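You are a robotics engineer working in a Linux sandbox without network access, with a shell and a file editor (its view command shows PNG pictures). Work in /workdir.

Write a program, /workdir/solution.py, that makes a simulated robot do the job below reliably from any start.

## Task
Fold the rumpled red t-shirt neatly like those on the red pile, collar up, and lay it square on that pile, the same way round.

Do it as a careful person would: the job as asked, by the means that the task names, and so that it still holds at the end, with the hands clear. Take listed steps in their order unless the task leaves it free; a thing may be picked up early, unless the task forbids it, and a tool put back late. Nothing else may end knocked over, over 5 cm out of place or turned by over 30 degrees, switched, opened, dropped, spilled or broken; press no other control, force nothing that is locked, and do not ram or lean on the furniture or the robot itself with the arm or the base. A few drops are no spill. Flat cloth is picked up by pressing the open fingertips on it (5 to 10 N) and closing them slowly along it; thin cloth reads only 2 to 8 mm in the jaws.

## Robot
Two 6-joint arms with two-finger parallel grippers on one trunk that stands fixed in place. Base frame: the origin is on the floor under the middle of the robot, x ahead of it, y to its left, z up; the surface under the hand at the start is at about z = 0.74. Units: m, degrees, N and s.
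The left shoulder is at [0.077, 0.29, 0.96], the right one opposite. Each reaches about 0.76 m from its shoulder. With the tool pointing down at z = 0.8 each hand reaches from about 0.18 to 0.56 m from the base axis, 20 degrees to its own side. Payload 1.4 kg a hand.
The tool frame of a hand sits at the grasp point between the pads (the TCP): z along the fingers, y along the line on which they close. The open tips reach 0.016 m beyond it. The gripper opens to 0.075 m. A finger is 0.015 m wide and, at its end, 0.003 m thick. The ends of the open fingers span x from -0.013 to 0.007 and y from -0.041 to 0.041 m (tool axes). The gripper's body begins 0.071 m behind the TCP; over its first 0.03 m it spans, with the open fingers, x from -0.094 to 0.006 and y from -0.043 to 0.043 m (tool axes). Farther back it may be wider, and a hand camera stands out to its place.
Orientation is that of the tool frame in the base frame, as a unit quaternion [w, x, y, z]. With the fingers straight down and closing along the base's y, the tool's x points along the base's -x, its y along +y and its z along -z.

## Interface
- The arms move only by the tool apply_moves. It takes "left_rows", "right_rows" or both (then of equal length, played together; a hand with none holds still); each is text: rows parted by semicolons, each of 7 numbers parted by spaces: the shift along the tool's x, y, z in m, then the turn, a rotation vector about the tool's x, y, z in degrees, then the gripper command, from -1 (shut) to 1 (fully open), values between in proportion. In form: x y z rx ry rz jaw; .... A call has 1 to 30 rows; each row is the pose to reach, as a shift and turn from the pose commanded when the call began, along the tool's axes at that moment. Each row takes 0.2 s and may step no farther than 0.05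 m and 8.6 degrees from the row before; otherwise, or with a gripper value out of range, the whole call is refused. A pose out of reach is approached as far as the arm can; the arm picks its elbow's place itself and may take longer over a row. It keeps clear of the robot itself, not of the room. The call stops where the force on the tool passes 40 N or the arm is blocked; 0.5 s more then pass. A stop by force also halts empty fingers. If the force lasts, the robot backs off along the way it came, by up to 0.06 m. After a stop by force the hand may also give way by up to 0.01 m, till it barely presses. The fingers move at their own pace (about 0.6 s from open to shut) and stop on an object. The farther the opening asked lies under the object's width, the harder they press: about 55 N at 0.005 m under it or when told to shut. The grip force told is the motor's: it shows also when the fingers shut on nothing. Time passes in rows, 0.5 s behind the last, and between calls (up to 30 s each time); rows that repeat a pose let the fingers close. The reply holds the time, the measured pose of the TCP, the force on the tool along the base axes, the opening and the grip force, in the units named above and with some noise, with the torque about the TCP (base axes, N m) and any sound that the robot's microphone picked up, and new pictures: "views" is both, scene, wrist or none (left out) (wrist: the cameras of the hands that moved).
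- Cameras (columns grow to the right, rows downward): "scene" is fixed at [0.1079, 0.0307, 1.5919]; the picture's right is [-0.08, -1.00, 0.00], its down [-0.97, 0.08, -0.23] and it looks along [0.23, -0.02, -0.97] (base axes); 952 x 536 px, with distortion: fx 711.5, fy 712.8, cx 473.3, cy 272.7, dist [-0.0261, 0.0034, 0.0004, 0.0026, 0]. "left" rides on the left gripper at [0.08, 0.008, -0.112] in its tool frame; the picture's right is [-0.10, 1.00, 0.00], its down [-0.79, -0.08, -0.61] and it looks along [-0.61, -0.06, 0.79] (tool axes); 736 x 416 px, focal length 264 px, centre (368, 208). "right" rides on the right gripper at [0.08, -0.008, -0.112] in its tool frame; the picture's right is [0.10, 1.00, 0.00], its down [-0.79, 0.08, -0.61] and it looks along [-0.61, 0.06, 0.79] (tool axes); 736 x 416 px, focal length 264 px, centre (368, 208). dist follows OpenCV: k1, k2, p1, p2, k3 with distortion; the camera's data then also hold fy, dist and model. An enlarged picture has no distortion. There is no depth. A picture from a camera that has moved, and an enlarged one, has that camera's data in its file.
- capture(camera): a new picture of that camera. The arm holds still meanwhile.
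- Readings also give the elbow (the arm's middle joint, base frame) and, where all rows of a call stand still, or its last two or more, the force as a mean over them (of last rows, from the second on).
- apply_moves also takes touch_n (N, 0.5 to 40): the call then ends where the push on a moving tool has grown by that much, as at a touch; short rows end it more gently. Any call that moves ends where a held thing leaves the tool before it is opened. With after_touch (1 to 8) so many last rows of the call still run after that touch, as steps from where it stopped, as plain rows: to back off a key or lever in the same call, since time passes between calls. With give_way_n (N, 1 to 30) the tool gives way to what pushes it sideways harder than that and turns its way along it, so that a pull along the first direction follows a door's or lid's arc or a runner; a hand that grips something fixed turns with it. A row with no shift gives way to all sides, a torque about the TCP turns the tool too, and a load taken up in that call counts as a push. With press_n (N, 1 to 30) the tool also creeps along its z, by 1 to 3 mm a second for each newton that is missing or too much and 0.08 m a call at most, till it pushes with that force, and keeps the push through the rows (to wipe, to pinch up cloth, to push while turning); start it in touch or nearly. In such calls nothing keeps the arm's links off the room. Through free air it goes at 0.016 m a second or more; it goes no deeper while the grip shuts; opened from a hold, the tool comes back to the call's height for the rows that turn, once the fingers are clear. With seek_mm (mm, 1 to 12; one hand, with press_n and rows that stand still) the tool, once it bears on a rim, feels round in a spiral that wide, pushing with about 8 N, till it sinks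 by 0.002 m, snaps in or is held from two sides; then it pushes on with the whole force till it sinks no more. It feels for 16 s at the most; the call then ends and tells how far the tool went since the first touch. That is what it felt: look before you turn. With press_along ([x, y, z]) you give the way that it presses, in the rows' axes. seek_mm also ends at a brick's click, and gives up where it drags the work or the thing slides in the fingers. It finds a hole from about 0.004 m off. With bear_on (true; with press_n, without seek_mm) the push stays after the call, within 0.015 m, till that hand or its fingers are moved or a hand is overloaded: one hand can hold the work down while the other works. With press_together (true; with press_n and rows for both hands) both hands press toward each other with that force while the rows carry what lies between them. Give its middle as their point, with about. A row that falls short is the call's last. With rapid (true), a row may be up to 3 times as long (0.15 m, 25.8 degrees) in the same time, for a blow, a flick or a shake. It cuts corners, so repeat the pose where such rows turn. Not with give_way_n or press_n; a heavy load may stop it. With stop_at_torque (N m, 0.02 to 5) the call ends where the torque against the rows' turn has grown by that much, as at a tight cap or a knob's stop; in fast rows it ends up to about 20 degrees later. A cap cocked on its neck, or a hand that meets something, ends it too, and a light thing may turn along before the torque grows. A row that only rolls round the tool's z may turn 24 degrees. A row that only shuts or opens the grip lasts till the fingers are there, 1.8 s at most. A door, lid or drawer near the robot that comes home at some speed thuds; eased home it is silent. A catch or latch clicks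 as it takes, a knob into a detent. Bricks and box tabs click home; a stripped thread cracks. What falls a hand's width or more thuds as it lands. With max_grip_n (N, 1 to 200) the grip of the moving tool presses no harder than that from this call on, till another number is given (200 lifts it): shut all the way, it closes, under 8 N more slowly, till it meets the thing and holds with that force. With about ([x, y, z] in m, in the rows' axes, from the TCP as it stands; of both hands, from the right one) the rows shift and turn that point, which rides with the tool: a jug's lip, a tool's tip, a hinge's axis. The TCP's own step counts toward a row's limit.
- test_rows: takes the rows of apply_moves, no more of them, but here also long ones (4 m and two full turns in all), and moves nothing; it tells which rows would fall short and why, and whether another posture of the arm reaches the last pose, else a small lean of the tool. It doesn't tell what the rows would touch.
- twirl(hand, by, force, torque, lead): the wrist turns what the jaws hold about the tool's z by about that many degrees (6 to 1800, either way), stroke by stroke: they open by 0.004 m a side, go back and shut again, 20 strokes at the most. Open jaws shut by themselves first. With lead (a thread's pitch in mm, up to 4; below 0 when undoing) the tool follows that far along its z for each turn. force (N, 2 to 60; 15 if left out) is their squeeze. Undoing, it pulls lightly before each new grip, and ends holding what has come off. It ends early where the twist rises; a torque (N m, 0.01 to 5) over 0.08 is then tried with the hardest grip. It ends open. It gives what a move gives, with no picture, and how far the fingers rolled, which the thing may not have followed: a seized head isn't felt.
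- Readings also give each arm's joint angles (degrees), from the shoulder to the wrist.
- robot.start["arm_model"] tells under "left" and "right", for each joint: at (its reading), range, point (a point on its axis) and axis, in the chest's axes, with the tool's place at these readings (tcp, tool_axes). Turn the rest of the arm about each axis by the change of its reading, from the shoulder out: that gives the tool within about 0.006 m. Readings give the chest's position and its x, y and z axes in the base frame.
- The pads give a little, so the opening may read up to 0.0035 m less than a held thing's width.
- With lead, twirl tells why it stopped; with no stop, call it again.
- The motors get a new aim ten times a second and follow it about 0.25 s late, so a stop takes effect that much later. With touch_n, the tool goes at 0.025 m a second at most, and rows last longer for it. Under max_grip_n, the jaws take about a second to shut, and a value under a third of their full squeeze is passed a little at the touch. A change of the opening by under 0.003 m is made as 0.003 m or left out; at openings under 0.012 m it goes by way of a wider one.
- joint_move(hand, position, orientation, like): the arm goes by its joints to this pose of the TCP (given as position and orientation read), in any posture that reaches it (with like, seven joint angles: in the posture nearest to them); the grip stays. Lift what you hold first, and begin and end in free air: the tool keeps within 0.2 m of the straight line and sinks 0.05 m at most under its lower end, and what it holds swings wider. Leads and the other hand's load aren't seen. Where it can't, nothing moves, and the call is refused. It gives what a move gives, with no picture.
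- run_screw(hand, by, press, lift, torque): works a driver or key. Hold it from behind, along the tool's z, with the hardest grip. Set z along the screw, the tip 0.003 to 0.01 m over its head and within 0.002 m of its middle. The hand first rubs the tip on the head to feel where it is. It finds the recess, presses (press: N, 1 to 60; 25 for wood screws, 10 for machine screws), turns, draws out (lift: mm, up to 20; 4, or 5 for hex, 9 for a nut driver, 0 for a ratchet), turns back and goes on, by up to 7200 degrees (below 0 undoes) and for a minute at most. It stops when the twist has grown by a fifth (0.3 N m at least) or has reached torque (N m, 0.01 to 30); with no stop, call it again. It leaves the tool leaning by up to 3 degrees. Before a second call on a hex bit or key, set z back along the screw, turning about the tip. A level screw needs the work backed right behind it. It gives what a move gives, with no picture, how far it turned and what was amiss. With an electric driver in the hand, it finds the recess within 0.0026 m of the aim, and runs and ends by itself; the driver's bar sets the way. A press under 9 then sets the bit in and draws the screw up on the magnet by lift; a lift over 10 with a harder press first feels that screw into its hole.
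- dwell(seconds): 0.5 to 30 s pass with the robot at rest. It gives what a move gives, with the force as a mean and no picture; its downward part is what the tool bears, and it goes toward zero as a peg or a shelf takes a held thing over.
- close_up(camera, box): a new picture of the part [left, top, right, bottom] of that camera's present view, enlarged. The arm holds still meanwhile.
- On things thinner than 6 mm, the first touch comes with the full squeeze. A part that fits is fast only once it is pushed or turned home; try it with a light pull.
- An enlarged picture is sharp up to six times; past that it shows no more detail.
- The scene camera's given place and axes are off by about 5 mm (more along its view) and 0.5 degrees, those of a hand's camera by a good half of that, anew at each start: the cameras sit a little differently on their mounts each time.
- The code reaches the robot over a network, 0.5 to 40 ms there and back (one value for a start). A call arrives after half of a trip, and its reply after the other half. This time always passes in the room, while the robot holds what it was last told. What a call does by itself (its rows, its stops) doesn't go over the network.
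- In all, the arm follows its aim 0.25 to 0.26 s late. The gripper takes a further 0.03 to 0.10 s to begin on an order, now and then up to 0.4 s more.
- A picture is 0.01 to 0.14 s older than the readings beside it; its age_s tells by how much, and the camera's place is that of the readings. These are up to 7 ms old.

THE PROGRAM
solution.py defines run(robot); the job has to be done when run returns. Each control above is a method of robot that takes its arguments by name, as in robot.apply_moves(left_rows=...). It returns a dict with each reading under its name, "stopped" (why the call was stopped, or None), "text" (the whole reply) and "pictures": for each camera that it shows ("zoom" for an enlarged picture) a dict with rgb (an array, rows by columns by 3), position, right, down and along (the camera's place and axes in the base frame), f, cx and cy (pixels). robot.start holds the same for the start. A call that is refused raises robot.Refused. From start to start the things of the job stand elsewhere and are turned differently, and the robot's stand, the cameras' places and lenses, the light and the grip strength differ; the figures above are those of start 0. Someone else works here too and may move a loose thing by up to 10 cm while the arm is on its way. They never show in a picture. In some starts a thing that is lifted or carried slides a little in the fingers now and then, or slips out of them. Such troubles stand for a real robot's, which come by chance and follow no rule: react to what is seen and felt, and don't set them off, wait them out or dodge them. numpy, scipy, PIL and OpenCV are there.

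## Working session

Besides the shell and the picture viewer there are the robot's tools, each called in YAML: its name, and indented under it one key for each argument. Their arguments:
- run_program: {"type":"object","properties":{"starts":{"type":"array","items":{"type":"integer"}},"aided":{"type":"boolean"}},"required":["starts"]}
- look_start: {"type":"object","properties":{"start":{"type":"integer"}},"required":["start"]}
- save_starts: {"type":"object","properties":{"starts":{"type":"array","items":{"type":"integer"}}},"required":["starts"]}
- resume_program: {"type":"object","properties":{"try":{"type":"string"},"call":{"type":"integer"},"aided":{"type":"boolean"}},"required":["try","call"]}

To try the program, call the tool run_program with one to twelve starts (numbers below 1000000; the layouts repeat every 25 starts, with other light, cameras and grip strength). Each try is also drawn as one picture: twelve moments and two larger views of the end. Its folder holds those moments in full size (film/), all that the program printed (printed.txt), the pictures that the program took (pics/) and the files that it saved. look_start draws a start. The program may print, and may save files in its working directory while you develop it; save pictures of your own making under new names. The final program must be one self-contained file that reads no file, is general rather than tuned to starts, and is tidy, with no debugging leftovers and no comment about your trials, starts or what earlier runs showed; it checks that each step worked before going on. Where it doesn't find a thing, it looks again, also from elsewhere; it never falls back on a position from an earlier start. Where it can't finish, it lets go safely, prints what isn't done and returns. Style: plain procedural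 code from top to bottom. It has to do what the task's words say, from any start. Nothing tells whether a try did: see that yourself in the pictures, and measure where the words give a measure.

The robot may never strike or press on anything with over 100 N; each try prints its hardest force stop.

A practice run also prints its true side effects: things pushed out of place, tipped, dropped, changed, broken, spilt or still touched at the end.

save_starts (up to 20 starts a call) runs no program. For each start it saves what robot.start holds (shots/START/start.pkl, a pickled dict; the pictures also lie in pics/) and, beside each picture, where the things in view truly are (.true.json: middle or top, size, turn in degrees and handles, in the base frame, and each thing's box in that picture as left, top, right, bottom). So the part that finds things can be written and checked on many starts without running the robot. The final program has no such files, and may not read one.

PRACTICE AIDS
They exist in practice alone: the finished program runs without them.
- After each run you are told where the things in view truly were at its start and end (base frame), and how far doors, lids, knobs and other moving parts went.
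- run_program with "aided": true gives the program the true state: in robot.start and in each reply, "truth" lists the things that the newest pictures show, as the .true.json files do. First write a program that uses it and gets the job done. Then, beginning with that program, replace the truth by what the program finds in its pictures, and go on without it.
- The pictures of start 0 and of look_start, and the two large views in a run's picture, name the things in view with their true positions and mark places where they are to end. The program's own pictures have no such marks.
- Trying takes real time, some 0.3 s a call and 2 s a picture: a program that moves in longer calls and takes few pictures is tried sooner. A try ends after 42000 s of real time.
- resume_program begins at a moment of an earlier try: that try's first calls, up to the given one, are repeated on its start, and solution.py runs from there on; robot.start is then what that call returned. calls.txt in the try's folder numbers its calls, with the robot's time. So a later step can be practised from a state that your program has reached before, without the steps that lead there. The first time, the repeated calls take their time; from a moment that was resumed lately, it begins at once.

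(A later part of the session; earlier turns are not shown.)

View /workdir/pics/a.png

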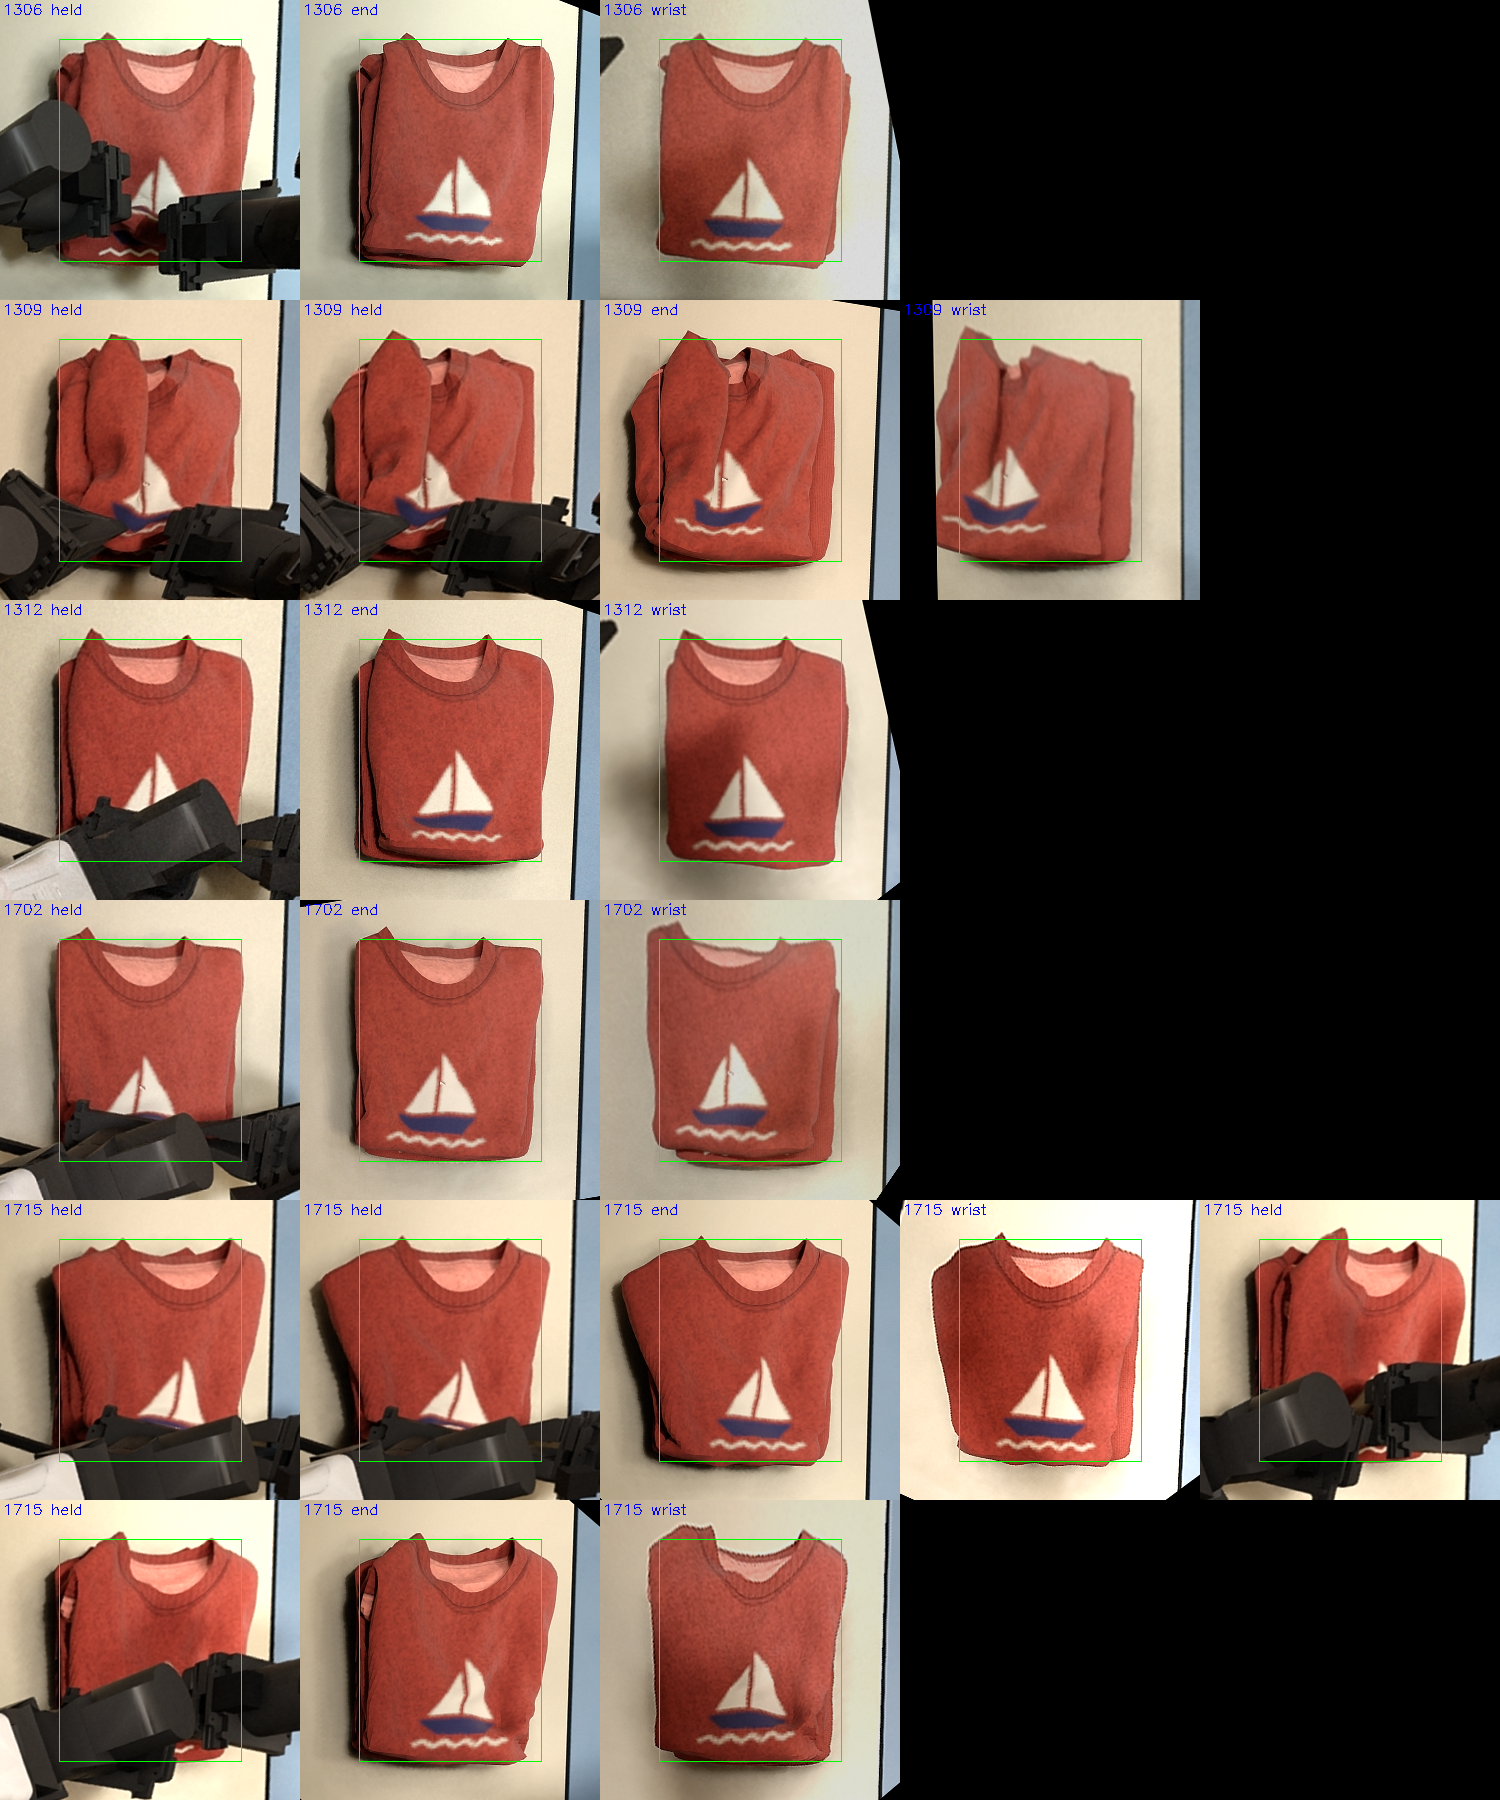

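```bash
cd /workdir && for s in 1309 1715 1312 1702 1306; do echo == $s; awk '/ONTO PILE/{p=1} p{print} /JUDGE/{p=0}' runs/048_start$s/log.txt | dev/f 250 | head -48; done
```

```text
== 1309
[3512|121.2] ONTO PILE [.409 .251 -60.985] [.654 .019 45.99]
[3518|123.8] |l [.495 .307 .801] [29 . -.] e=[2 1 1] F=[6.9 .7 .0] w=.075 |r [.299 .206 .804] [27 10 20] e=[-1 7 4] F=[-3.5 -6.5 2.2] w=.0746 
[3519|123.8] register left offset [-.02 .007 -.002] [-1.9 -1.2 1.9] fit .79
[3520|123.8] register right offset [-.009 .002 .002] [. 1.3 .7] fit .96
[3524|125.3] |l [.424 .278 .791] [29 -23 -11] e=[1 . 1] F=[-10.2 -.7 .9] w=.075 |r [.364 .234 .792] [29 35 19] e=[-. 1 2] F=[-1.8 -6.0 .4] w=.0746 
[3561|126.6] |l [.419 .273 .753] [29 -24 -12] e=[-4 -4 11] F=[-2.1 .2 10.4] w=.0749 |r [.368 .237 .751] [29 36 19] e=[4 4 9] F=[-.5 .1 6.3] w=.0745 
[3646|128.3] |l [.415 .27 .753] [29 -24 -13] e=[-7 -7 10] F=[7.5 .5 3.5] w=.0067 |r [.368 .238 .752] [28 37 20] e=[6 6 9] F=[-3.1 -8.3 5.1] w=.0062 
[3685|129.1] |l [.421 .274 .766] [29 -24 -11] e=[-2 -3 1] F=[.5 -.2 -3.7] w=.0066 |r [.367 .233 .765] [29 36 19] e=[3 . -.] F=[-.2 -1.5 -3.0] w=.0062 
[4074|134.8] |l [.688 .11 1.023] [98 69 -9] e=[-3 1 -4] F=[-1.2 .6 -.2] w=.0065 |r [.74 .064 1.027] [135 59 62] e=[-3 4 3] F=[2.8 3.4 1.6] w=.0061 
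[4231|138.4] |l [.568 -.014 .805] [88 70 -19] e=[-. 4 -2] F=[-.3 2.0 3.3] w=.0065 |r [.617 -.061 .805] [133 9 32] e=[-3 7 2] F=[6.1 2.8 1.7] w=.0054 
[4234|138.4] marks [.074 -.008] wanted [.081 np.float64(.01194048107302706)]
[4350|142.0] |l [.69 .109 1.021] [98 69 -10] e=[-1 -1 -7] F=[1.3 .3 -3.4] w=.0065 |r [.741 .062 1.024] [135 59 61] e=[-2 2 -.] F=[6.6 4.2 -2.1] w=.0054 
[4434|145.3] |l [.562 -.001 .804] [85 80 -19] e=[1 2 -3] F=[2.2 -.6 2.6] w=.0065 |r [.608 -.047 .805] [133 9 31] e=[-4 6 2] F=[-13.2 -3.4 .8] w=.0053 
[4438|145.3] marks [.088 .01] wanted [.081 np.float64(.01194048107302706)]
[4485|149.8] |l [.2 .561 .96] [84 . -.] e=[-. 1 -.] F=[-1.0 -2.0 -1.8] w=.0335 |r [.142 -.58 .957] [-4 . -.] e=[2 -. -3] F=[1.5 -3.7 .0] w=.0343 
[4493|153.1] |r [.629 -.094 1.024] [-62 30 50] e=[1 -1 1] F=[-10.4 .4 -1.9] w=.0 
[4494|153.1] JUDGE size [243.473 198.283] low [-115.387 -85.479] high [128.086 112.805] out 3 neck [93.224 4.163] hull [-59.5 53.113] miss 42
== 1715
[3086|89.4] ONTO PILE [.437 -.021 16.141] [.377 -.342 .335]
[3093|92.3] |l [.407 .087 .798] [-74 10 -.] e=[. 1 -2] F=[-3.0 2.8 1.6] w=.075 |r [.467 -.127 .802] [-74 . .] e=[-1 -2 2] F=[2.7 .7 -.9] w=.075 
[3094|92.3] register left offset [-.002 .006 -.001] [-.6 -2.5 -1.8] fit .96
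[3095|92.3] register right offset [.003 -. .001] [-.2 .5 .9] fit .98
[3100|94.4] |l [.425 .022 .791] [-74 9 -39] e=[. . 1] F=[-6.5 2.6 2.0] w=.075 |r [.449 -.057 .79] [-74 -8 29] e=[-1 -1 -.] F=[1.4 1.3 .8] w=.075 
[3128|95.9] |l [.426 .021 .744] [-74 10 -39] e=[1 -. 2] F=[-1.3 1.5 2.2] w=.075 |r [.448 -.055 .748] [-74 -8 30] e=[-2 1 6] F=[-1.3 -1.7 8.0] w=.075 
[3156|96.7] |l [.428 .017 .742] [-74 10 -40] e=[3 -4 5] F=[-3.6 2.0 6.7] w=.0748 
[3184|97.4] |l [.428 .016 .742] [-74 10 -40] e=[3 -5 7] F=[-.1 .0 6.4] w=.075 |r [.448 -.053 .748] [-74 -8 31] e=[-2 2 8] F=[-6.2 -.8 7.3] w=.075 
[3232|98.7] |l [.43 .017 .742] [-75 10 -41] e=[6 -7 5] F=[-2.8 -.1 2.5] w=.0166 |r [.448 -.05 .749] [-74 -8 31] e=[-1 4 8] F=[5.9 .4 1.6] w=.0292 
[3282|99.4] |l [.43 .017 .742] [-75 10 -41] e=[6 -7 5] F=[1.2 -.7 2.4] w=.0084 |r [.449 -.049 .749] [-74 -8 31] e=[1 5 8] F=[3.1 -1.0 2.0] w=.0065 
[3356|100.2] |l [.424 .021 .765] [-74 9 -39] e=[-. -. -.] F=[3.0 -2.7 -4.3] w=.0084 |r [.449 -.055 .766] [-74 -8 30] e=[-. 1 1] F=[.9 1.1 -1.9] w=.0065 
[3580|104.6] |l [.491 -.299 1.009] [-129 30 -69] e=[-1 1 -4] F=[-4.5 5.3 -1.1] w=.0078 |r [.491 -.383 1.021] [-88 20 20] e=[-1 . 1] F=[-6.9 5.3 -3.5] w=.0063 
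[3741|107.7] |l [.295 -.304 .795] [-101 21 -40] e=[5 -3 4] F=[-3.0 12.3 3.3] w=.0076 |r [.292 -.386 .801] [-86 20 29] e=[1 -1 2] F=[-.3 .5 2.8] w=.0063 
[3746|107.7] marks [.081 -.03] wanted [.081 np.float64(-.011357072680986773)]
[3995|110.9] |l [.49 -.301 1.009] [-129 30 -69] e=[-2 -1 -4] F=[3.9 -5.8 .2] w=.0071 |r [.491 -.384 1.021] [-88 20 20] e=[-1 -1 1] F=[7.6 -4.4 3.3] w=.0063 
[4165|114.0] |l [.294 -.287 .795] [-100 21 -41] e=[4 -2 4] F=[.4 -.5 3.6] w=.0069 |r [.292 -.37 .799] [-86 20 30] e=[1 -. .] F=[-.3 .2 3.1] w=.0065 
[4170|114.0] marks [.082 -.011] wanted [.081 np.float64(-.011357072680986773)]
[4238|118.9] |l [.198 .559 .963] [-8 -. .] e=[-2 -1 3] F=[-.3 -.6 -.4] w=.0338 |r [.141 -.579 .96] [-86 . -.] e=[1 1 .] F=[-1.0 2.5 -1.6] w=.0344 
[4247|122.3] |r [.339 -.375 1.032] [37 20 -40] e=[1 2 -.] F=[-2.3 -1.6 -.7] w=.0 
[4248|122.3] JUDGE size [232.064 210.29] low [-116.942 -89.428] high [115.122 120.862] out 6 neck [84.462 -1.203] hull [-79.109 9.281] miss 30
[5256|198.4] ONTO PILE [.428 -.015 -14.357] [.376 -.341 .729]
[5262|201.3] |l [.461 .094 .8] [-104 . -.] e=[2 -1 -.] F=[.5 .3 1.4] w=.075 |r [.404 -.118 .801] [75 -. 10] e=[-1 -1 1] F=[.8 .3 2.3] w=.075 
[5264|201.3] register left offset [.004 .007 -.] [-1.4 -3.1 -2.3] fit .97
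[5265|201.3] register right offset [.003 .001 .] [.3 -.5 .4] fit .91
[5269|203.3] |l [.442 .032 .791] [-104 -12 -38] e=[. -. 1] F=[4.7 -2.3 .2] w=.075 |r [.419 -.055 .79] [76 9 38] e=[-2 -1 -.] F=[2.8 1.9 -.9] w=.075 
[5285|204.6] |l [.441 .031 .746] [-104 -13 -38] e=[-1 -1 4] F=[-4.4 1.3 7.1] w=.075 |r [.425 -.047 .749] [77 10 40] e=[4 6 7] F=[-2.1 -2.0 9.2] w=.075 
[5299|205.4] |l [.44 .03 .746] [-104 -13 -39] e=[-1 -2 6] F=[-3.2 1.7 7.1] w=.075 
[5316|206.3] |l [.44 .029 .745] [-104 -13 -39] e=[-1 -3 7] F=[-6.0 3.4 10.5] w=.075 
[5346|207.6] |l [.44 .029 .745] [-104 -13 -40] e=[-2 -5 6] F=[4.2 -.4 4.2] w=.0168 |r [.427 -.049 .75] [77 11 41] e=[7 6 7] F=[3.6 2.8 1.7] w=.0164 
[5370|208.3] |l [.441 .028 .746] [-104 -13 -40] e=[-2 -6 7] F=[2.5 -.3 6.2] w=.0082 |r [.427 -.049 .75] [77 11 41] e=[6 7 7] F=[1.9 1.5 1.5] w=.0084 
[5393|209.1] |l [.439 .031 .765] [-104 -13 -39] e=[-2 -1 .] F=[2.5 -.9 -3.3] w=.0078 |r [.422 -.051 .765] [76 10 39] e=[1 2 -.] F=[3.7 2.0 -3.1] w=.0082 
[5494|213.1] |l [.487 -.297 1.015] [-127 29 -69] e=[-3 -1 -2] F=[-7.9 10.5 -2.6] w=.0076 |r [.488 -.383 1.022] [93 20 21] e=[-4 1 1] F=[4.9 -2.4 3.5] w=.008 
[5612|216.5] |l [.293 -.299 .798] [-99 11 -60] e=[4 -1 2] F=[1.9 -3.5 1.8] w=.0076 |r [.293 -.386 .8] [90 1 10] e=[3 . -1] F=[3.2 -1.4 -.6] w=.0078 
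[5616|216.5] marks [.081 -.019] wanted [.081 np.float64(-.005029684127336877)]
[5742|220.0] |l [.49 -.294 1.012] [-127 29 -70] e=[. 1 -5] F=[6.3 -8.1 .4] w=.0076 |r [.489 -.383 1.02] [94 20 20] e=[-2 1 -2] F=[-7.4 3.4 -4.2] w=.0076 
[5863|223.2] |l [.292 -.289 .799] [-96 11 -50] e=[3 -2 3] F=[3.0 -5.8 -.9] w=.0073 |r [.292 -.376 .801] [86 1 20] e=[2 -1 1] F=[-3.1 1.0 .9] w=.0078 
[5867|223.2] marks [.081 -.013] wanted [.081 np.float64(-.005029684127336877)]
[5933|228.1] |l [.202 .558 .96] [-8 -. .] e=[2 -2 -.] F=[1.5 1.8 -.5] w=.0344 |r [.139 -.581 .96] [-4 . -.] e=[-1 -1 .] F=[-.4 -.5 .0] w=.0336 
[5942|230.3] |r [.281 -.372 1.033] [38 30 -40] e=[-2 1 2] F=[.8 1.5 .4] w=.0 
[5943|230.3] JUDGE size [239.751 197.999] low [-116.683 -97.03] high [123.068 100.969] out 12 neck [85.467 -.175] hull [-70.826 5.026] miss 18
== 1312
[3411|114.8] ONTO PILE [.472 .078 22.055] [.427 -.195 1.239]
[3419|117.7] |l [.427 .177 .802] [-68 -. -.] e=[. -. 2] F=[-2.3 .9 2.9] w=.075 |r [.51 -.027 .8] [-72 -. 10] e=[-. -1 -.] F=[-7.6 -3.7 .9] w=.075 
[3420|117.7] register left offset [-.006 .004 -.] [.1 -2.3 -5.1] fit .9
[3421|117.7] register right offset [-.004 .003 .] [-1.7 .7 .6] fit .88
[3426|119.6] |l [.451 .119 .791] [-68 13 -38] e=[. -. 1] F=[1.5 -.3 2.2] w=.075 |r [.481 .045 .79] [-72 -7 24] e=[-1 -1 -.] F=[-4.6 -2.8 1.2] w=.075 
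[3455|120.9] |l [.453 .113 .75] [-68 14 -39] e=[2 -5 8] F=[.2 2.7 9.3] w=.075 |r [.48 .049 .749] [-72 -7 25] e=[-1 3 7] F=[-4.6 -2.7 7.2] w=.075 
[3513|122.2] |l [.453 .113 .75] [-69 14 -40] e=[2 -8 7] F=[4.9 -1.9 1.6] w=.0219 |r [.48 .053 .749] [-72 -7 26] e=[-1 5 6] F=[.9 -.4 3.5] w=.0219 
[3553|122.9] |l [.454 .114 .75] [-69 14 -40] e=[4 -6 7] F=[-1.9 .4 4.1] w=.0069 |r [.48 .053 .749] [-72 -7 26] e=[-1 5 6] F=[-.4 -1.5 3.0] w=.0069 
[3591|123.7] |l [.451 .117 .766] [-68 13 -38] e=[-. -1 1] F=[-.2 -1.0 -2.6] w=.0069 |r [.48 .048 .765] [-72 -7 25] e=[-1 2 -.] F=[.6 .1 -1.4] w=.0069 
[3759|127.2] |l [.539 -.154 1.023] [-107 30 -50] e=[-2 -1 -.] F=[-9.5 9.1 -5.0] w=.0069 |r [.542 -.231 1.02] [-88 19 30] e=[-1 . -1] F=[7.9 -1.3 2.0] w=.0066 
[3976|130.1] |l [.341 -.159 .806] [-98 20 -41] e=[1 -2 4] F=[2.1 -5.9 -.4] w=.0069 |r [.343 -.237 .803] [-88 20 30] e=[1 -1 2] F=[1.9 .6 1.2] w=.0066 
[3982|130.1] marks [.081 .002] wanted [.081 np.float64(.004486186953011098)]
[4102|134.6] |l [.2 .561 .96] [-8 . -.] e=[. 1 .] F=[2.1 2.6 .7] w=.0339 |r [.142 -.58 .96] [-88 . -.] e=[2 -. -.] F=[.5 -.1 -.9] w=.0336 
[4114|139.2] |r [.424 -.146 1.031] [106 40 -10] e=[. . -1] F=[-1.4 -3.4 -1.9] w=.0 
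[4116|139.2] JUDGE size [239.048 183.512] low [-119.676 -94.153] high [119.372 89.359] out 2 neck [84.676 11.246] hull [-78.514 5.927] miss 17
== 1702
[3582|118.5] ONTO PILE [.453 .035 24.417] [.384 -.243 .97]
[3582|118.5] !! arms -.002
[3588|120.7] |l [.414 .141 .801] [-66 10 -.] e=[1 1 1] F=[-1.3 .9 2.5] w=.0751 |r [.502 -.059 .805] [-66 . .] e=[-2 1 5] F=[5.4 2.2 -.4] w=.0751 
[3589|120.7] register left offset [.008 -.002 .001] [1.8 -.9 1] fit .98
[3591|120.7] register right offset [.002 .004 .] [-.5 .9 2.5] fit .93
[3595|122.5] |l [.445 .066 .79] [-66 16 -37] e=[1 -2 .] F=[.7 .2 2.1] w=.0751 |r [.47 .005 .792] [-66 -12 28] e=[-. . 2] F=[5.6 .9 .3] w=.0751 
[3632|123.8] |l [.452 .062 .751] [-66 17 -38] e=[7 -6 9] F=[-4.6 1.4 8.7] w=.0751 |r [.469 .008 .749] [-66 -12 29] e=[-1 3 7] F=[-6.0 -3.3 5.9] w=.0748 
[3668|124.5] |r [.469 .009 .748] [-66 -12 30] e=[-1 4 8] F=[.3 -1.0 7.8] w=.0748 
[3734|126.0] |l [.453 .063 .752] [-67 17 -39] e=[9 -8 9] F=[-2.3 .4 3.7] w=.0084 |r [.468 .013 .749] [-65 -12 30] e=[-1 7 8] F=[1.5 .6 6.1] w=.0122 
[3792|126.7] |l [.453 .063 .752] [-67 17 -39] e=[9 -8 9] F=[.6 .4 3.5] w=.0084 |r [.468 .014 .749] [-65 -12 30] e=[-1 7 8] F=[.9 .9 3.9] w=.0067 
[3854|127.5] |l [.446 .066 .766] [-66 16 -38] e=[2 -3 1] F=[3.7 -2.3 -4.2] w=.0081 |r [.468 .008 .766] [-66 -12 29] e=[-2 3 1] F=[-5.5 -.6 -.2] w=.0064 
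[4111|131.6] |l [.499 -.207 1.023] [-102 20 -60] e=[. 1 -2] F=[11.4 -10.3 2.2] w=.0081 |r [.498 -.271 1.02] [-81 20 30] e=[-2 3 -.] F=[.6 .9 -.5] w=.0064 
[4214|134.3] |l [.298 -.212 .809] [-95 20 -41] e=[. -1 5] F=[1.5 .3 2.4] w=.0081 |r [.301 -.278 .801] [-80 20 30] e=[2 -1 1] F=[1.0 .7 3.5] w=.0064 
[4216|134.3] marks [.082 .006] wanted [.081 np.float64(-.0006017736448334907)]
[4276|138.9] |l [.2 .56 .963] [-8 . -.] e=[-. . 3] F=[1.7 1.6 1.2] w=.0342 |r [.141 -.582 .958] [-81 . -.] e=[1 -2 -2] F=[.8 -2.9 1.8] w=.0345 
[4283|141.6] |r [.27 -.195 1.023] [-6 10 30] e=[-3 -. -.] F=[1.9 -.9 2.5] w=.0 
[4284|141.6] JUDGE size [246.256 191.255] low [-117.008 -87.245] high [129.248 104.01] out 4 neck [95.761 -1.103] hull [-66.746 19.508] miss 24
== 1306
[3787|118.8] ONTO PILE [.402 -.058 9.522] [.329 -.294 .869]
[3796|122.0] |l [.395 .049 .799] [-80 . -10] e=[-4 -2 -1] F=[1.0 -1.4 1.0] w=.0751 |r [.434 -.166 .801] [108 . .] e=[-1 -. 1] F=[5.0 1.9 .0] w=.0748 
[3797|122.0] register left offset [.014 -.008 .002] [2.1 .6 4] fit .87
[3798|122.0] register right offset [.012 .006 .001] [-1.8 -.4 -3.2] fit .96
[3802|123.7] |l [.407 -.018 .79] [-81 7 -39] e=[-1 -2 -.] F=[1.4 -1.1 1.7] w=.0751 |r [.423 -.1 .792] [108 -9 29] e=[-. -. 2] F=[-.2 .4 1.3] w=.0748 
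[3864|125.0] |l [.417 -.024 .752] [-82 8 -41] e=[9 -8 10] F=[-.8 .1 9.7] w=.0748 |r [.424 -.099 .747] [108 -9 29] e=[1 1 5] F=[-4.1 -2.2 8.8] w=.0748 
[3999|126.8] |l [.417 -.024 .753] [-82 8 -42] e=[9 -10 10] F=[-1.7 .6 6.8] w=.0065 |r [.429 -.098 .747] [109 -8 30] e=[6 3 4] F=[-1.4 .3 5.4] w=.0068 
[4062|127.5] |l [.409 -.018 .766] [-81 7 -40] e=[1 -2 1] F=[5.2 -3.0 -3.8] w=.0065 |r [.424 -.099 .766] [109 -9 30] e=[1 1 1] F=[.9 .4 -2.4] w=.0068 
[4208|131.2] |l [.444 -.247 1.024] [-107 20 -60] e=[1 3 -3] F=[-4.0 6.0 -.4] w=.0065 |r [.443 -.334 1.018] [103 20 21] e=[-1 2 -2] F=[4.1 .2 1.5] w=.0065 
[4350|135.3] |l [.249 -.257 .815] [-90 2 -71] e=[6 -4 10] F=[-1.2 4.5 4.4] w=.0065 |r [.247 -.337 .799] [100 11 10] e=[4 1 1] F=[3.1 2.3 1.5] w=.0065 
[4352|135.3] marks [.074 -.011] wanted [.081 np.float64(-.003577797842152621)]
[4404|140.2] |l [.199 .56 .963] [-8 . .] e=[-1 -. 3] F=[2.0 2.8 .4] w=.0343 |r [.14 -.58 .959] [-4 . -.] e=[-. -. -1] F=[-1.4 3.8 -.9] w=.0337 
[4413|143.5] |r [.311 -.249 1.032] [106 40 -10] e=[-2 -2 -1] F=[.7 -2.1 -1.9] w=.0 
[4414|143.5] JUDGE size [233.863 191.218] low [-118.64 -94.647] high [115.222 96.57] out 8 neck [81.259 1.86] hull [-79.079 12.818] miss 12
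```

View /workdir/runs/048_start1309/film.png

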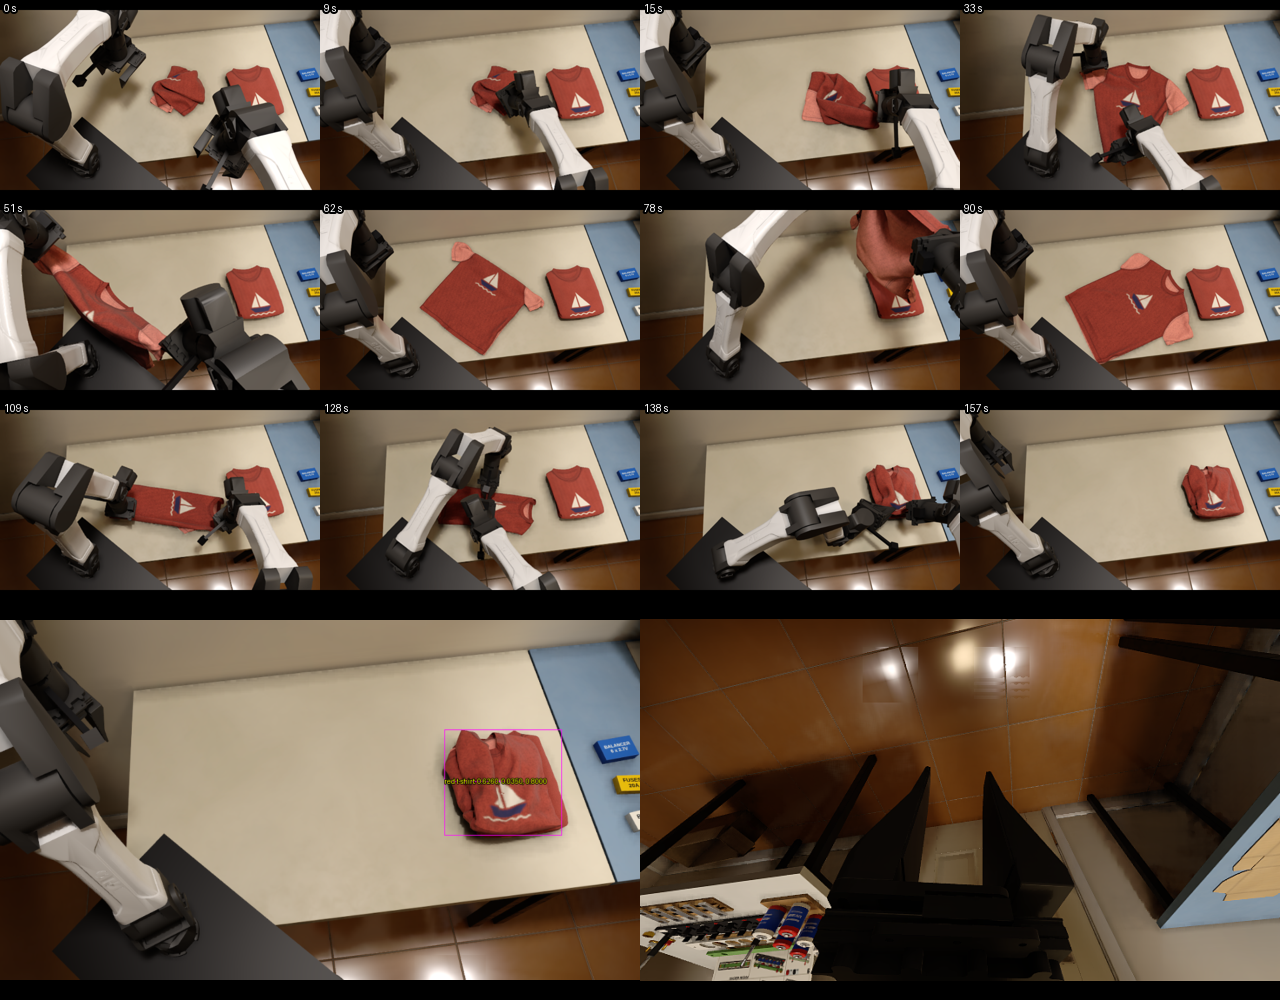

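```bash
cd /workdir && ls runs | grep -E '^04[3-8]' | tr '\n' ' '; cat dev/tilt2.py; python3 dev/tilt2.py '048_*'; python3 dev/tilt2.py '046_*'; python3 dev/lv.py '04[3-6]_start*[02][92]' 6
```

```text
043_start300 043_start302 043_start309 043_start401 043_start405 043_start411 043_start504 043_start512 043_start513 043_start608 043_start615 043_start621 044_start700 044_start808 044_start809 044_start813 044_start901 044_start905 045_start1000 045_start1001 045_start1005 045_start911 045_start913 045_start915 046_start1100 046_start1109 046_start1122 046_start1202 046_start1203 046_start1213 047_start1306 047_start1309 047_start1312 047_start1322 047_start1702 047_start1715 048_start1306 048_start1309 048_start1312 048_start1322 048_start1702 048_start1715 import re,glob,sys,numpy as np
sys.path.insert(0,'/workdir'); import solution as S
num=lambda s:[float(x) for x in re.findall(r'-?\d+\.?\d*(?:e-?\+?\d+)?',s)]
A=[]
for d in sorted(glob.glob('/workdir/runs/'+sys.argv[1])):
    L=open(d+'/log.txt').read().split('\n')
    ii=[i for i,l in enumerate(L) if '] SIDES' in l]
    if not ii: continue
    j=[k for k in range(ii[0],len(L)) if 'strip?' in L[k]]
    if not j: continue
    j=j[0]; reg={}; pins={'l':[],'r':[]}; prev={}
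    for l in L[ii[0]:j]:
        m=re.search(r'register (\w+) offset (.*)',l)
        if m: reg[m.group(1)[0]]=num(m.group(2))
        for m in re.finditer(r'\|([lr]) (\[.*?w=[\d.]+)',l):
            h=m.group(1); v=num(m.group(2))
            if h in reg and v[12]<0.009 and prev.get(h,1)>0.009: pins[h].append(v)
            prev[h]=v[12]
    if not pins['l']: continue
    cands=[num(L[i].split('SIDES')[1]) for i in ii if i<j]
    v=min(cands,key=lambda v:np.hypot(v[3]-pins['l'][0][0],v[4]-pins['l'][0][1])); fr=np.array(v[:3]); P={'l':S.into(fr,np.array(v[3:5])),'r':S.into(fr,np.array(v[5:7]))}
    up=max(P,key=lambda h:P[h][0]); side=np.sign(P[up][1])
    fl=[l for l in L[:ii[0]] if 'flat?' in l]; n0=num(fl[-1].split('flat?')[1])[1] if fl else 0
    w=num(re.search(r'widths (\[.*?\])',L[j]).group(1)); nk=re.search(r'neck (\[.*?\])',L[j]); 
    if not nk: continue
    nk=num(nk.group(1)); f=num(L[j].split('strip?')[1]); hull=S.into(np.array(f[:3]),np.array(f[3:5]))[1]
    held=np.mean(w[-3:-1])/2-side*nk[1]; aim=side*(P[up][1]-n0)
    p=pins[up][0]; r=reg[up]; psi=np.radians(p[3]); slope=(r[3]+p[5])*np.cos(psi)+(r[4]-p[4])*np.sin(psi); slope*=np.sign(np.cos(psi-np.radians(fr[2])))*-side
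    print(d.split('start')[1].rjust(5),up,int(side),'aim %3.0f held %3.0f diff %3.0f | hull %3.0f w %3.0f'%(aim*1e3,held*1e3,(held-aim)*1e3,(w[7]/2-side*hull)*1e3,w[7]*1e3),'outer lower by %4.1f'%slope,'askew %3.0f'%(side*S.wrap(p[3]-fr[2],180)),'lean %2.0f'%np.hypot(p[4],p[5]),[round(q[12]*1e3,1) for q in pins[up]],'fit',r[6], 'flip' if abs(S.wrap(p[3]-fr[2]))>90 else '')
    A.append((held-aim,slope,side*S.wrap(p[3]-fr[2],180),side))
print(np.corrcoef(np.array(A).T)[0].round(2),np.mean(A,0),np.std(A,0))
 1306 l -1 aim  83 held  86 diff   3 | hull  81 w 169 outer lower by -0.4 askew  15 lean 37 [3.4] fit 0.7 
 1309 l -1 aim  83 held 104 diff  21 | hull 108 w 169 outer lower by -0.8 askew   0 lean 17 [5.5] fit 0.99 
 1312 l -1 aim  83 held 100 diff  17 | hull  91 w 165 outer lower by -0.5 askew  -0 lean 37 [2.7] fit 1.0 
 1702 l -1 aim  83 held  89 diff   6 | hull  88 w 165 outer lower by  0.6 askew  15 lean 42 [2.9, 0.0] fit 0.96 
 1715 l 1 aim  83 held  95 diff  12 | hull  94 w 163 outer lower by -0.3 askew  -0 lean 41 [3.8] fit 1.0 
[ 1.   -0.6  -0.88  0.  ] [ 0.012 -0.279  5.909 -0.6  ] [0.007 0.48  7.405 0.8  ]
 1100 r -1 aim  81 held  63 diff -18 | hull  75 w 168 outer lower by -1.8 askew   0 lean 42 [0.0, 2.0, 3.0, 0.0] fit 1.0 
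 1122 r -1 aim  80 held 102 diff  22 | hull  97 w 155 outer lower by  2.2 askew -45 lean 41 [1.8, 3.5] fit 0.98 
 1202 l -1 aim  81 held  78 diff  -3 | hull  79 w 154 outer lower by  0.3 askew  -1 lean 42 [2.9] fit 0.9 
 1203 l 1 aim  81 held  96 diff  15 | hull  91 w 154 outer lower by  0.9 askew -30 lean 41 [2.8] fit 1.0 
 1213 r -1 aim  81 held  92 diff  11 | hull  89 w 158 outer lower by  1.6 askew   1 lean 41 [2.4, 3.8] fit 1.0 
[ 1.    0.95 -0.76  0.34] [  0.005   0.635 -14.824  -0.6  ] [ 0.014  1.368 18.919  0.8  ]
```

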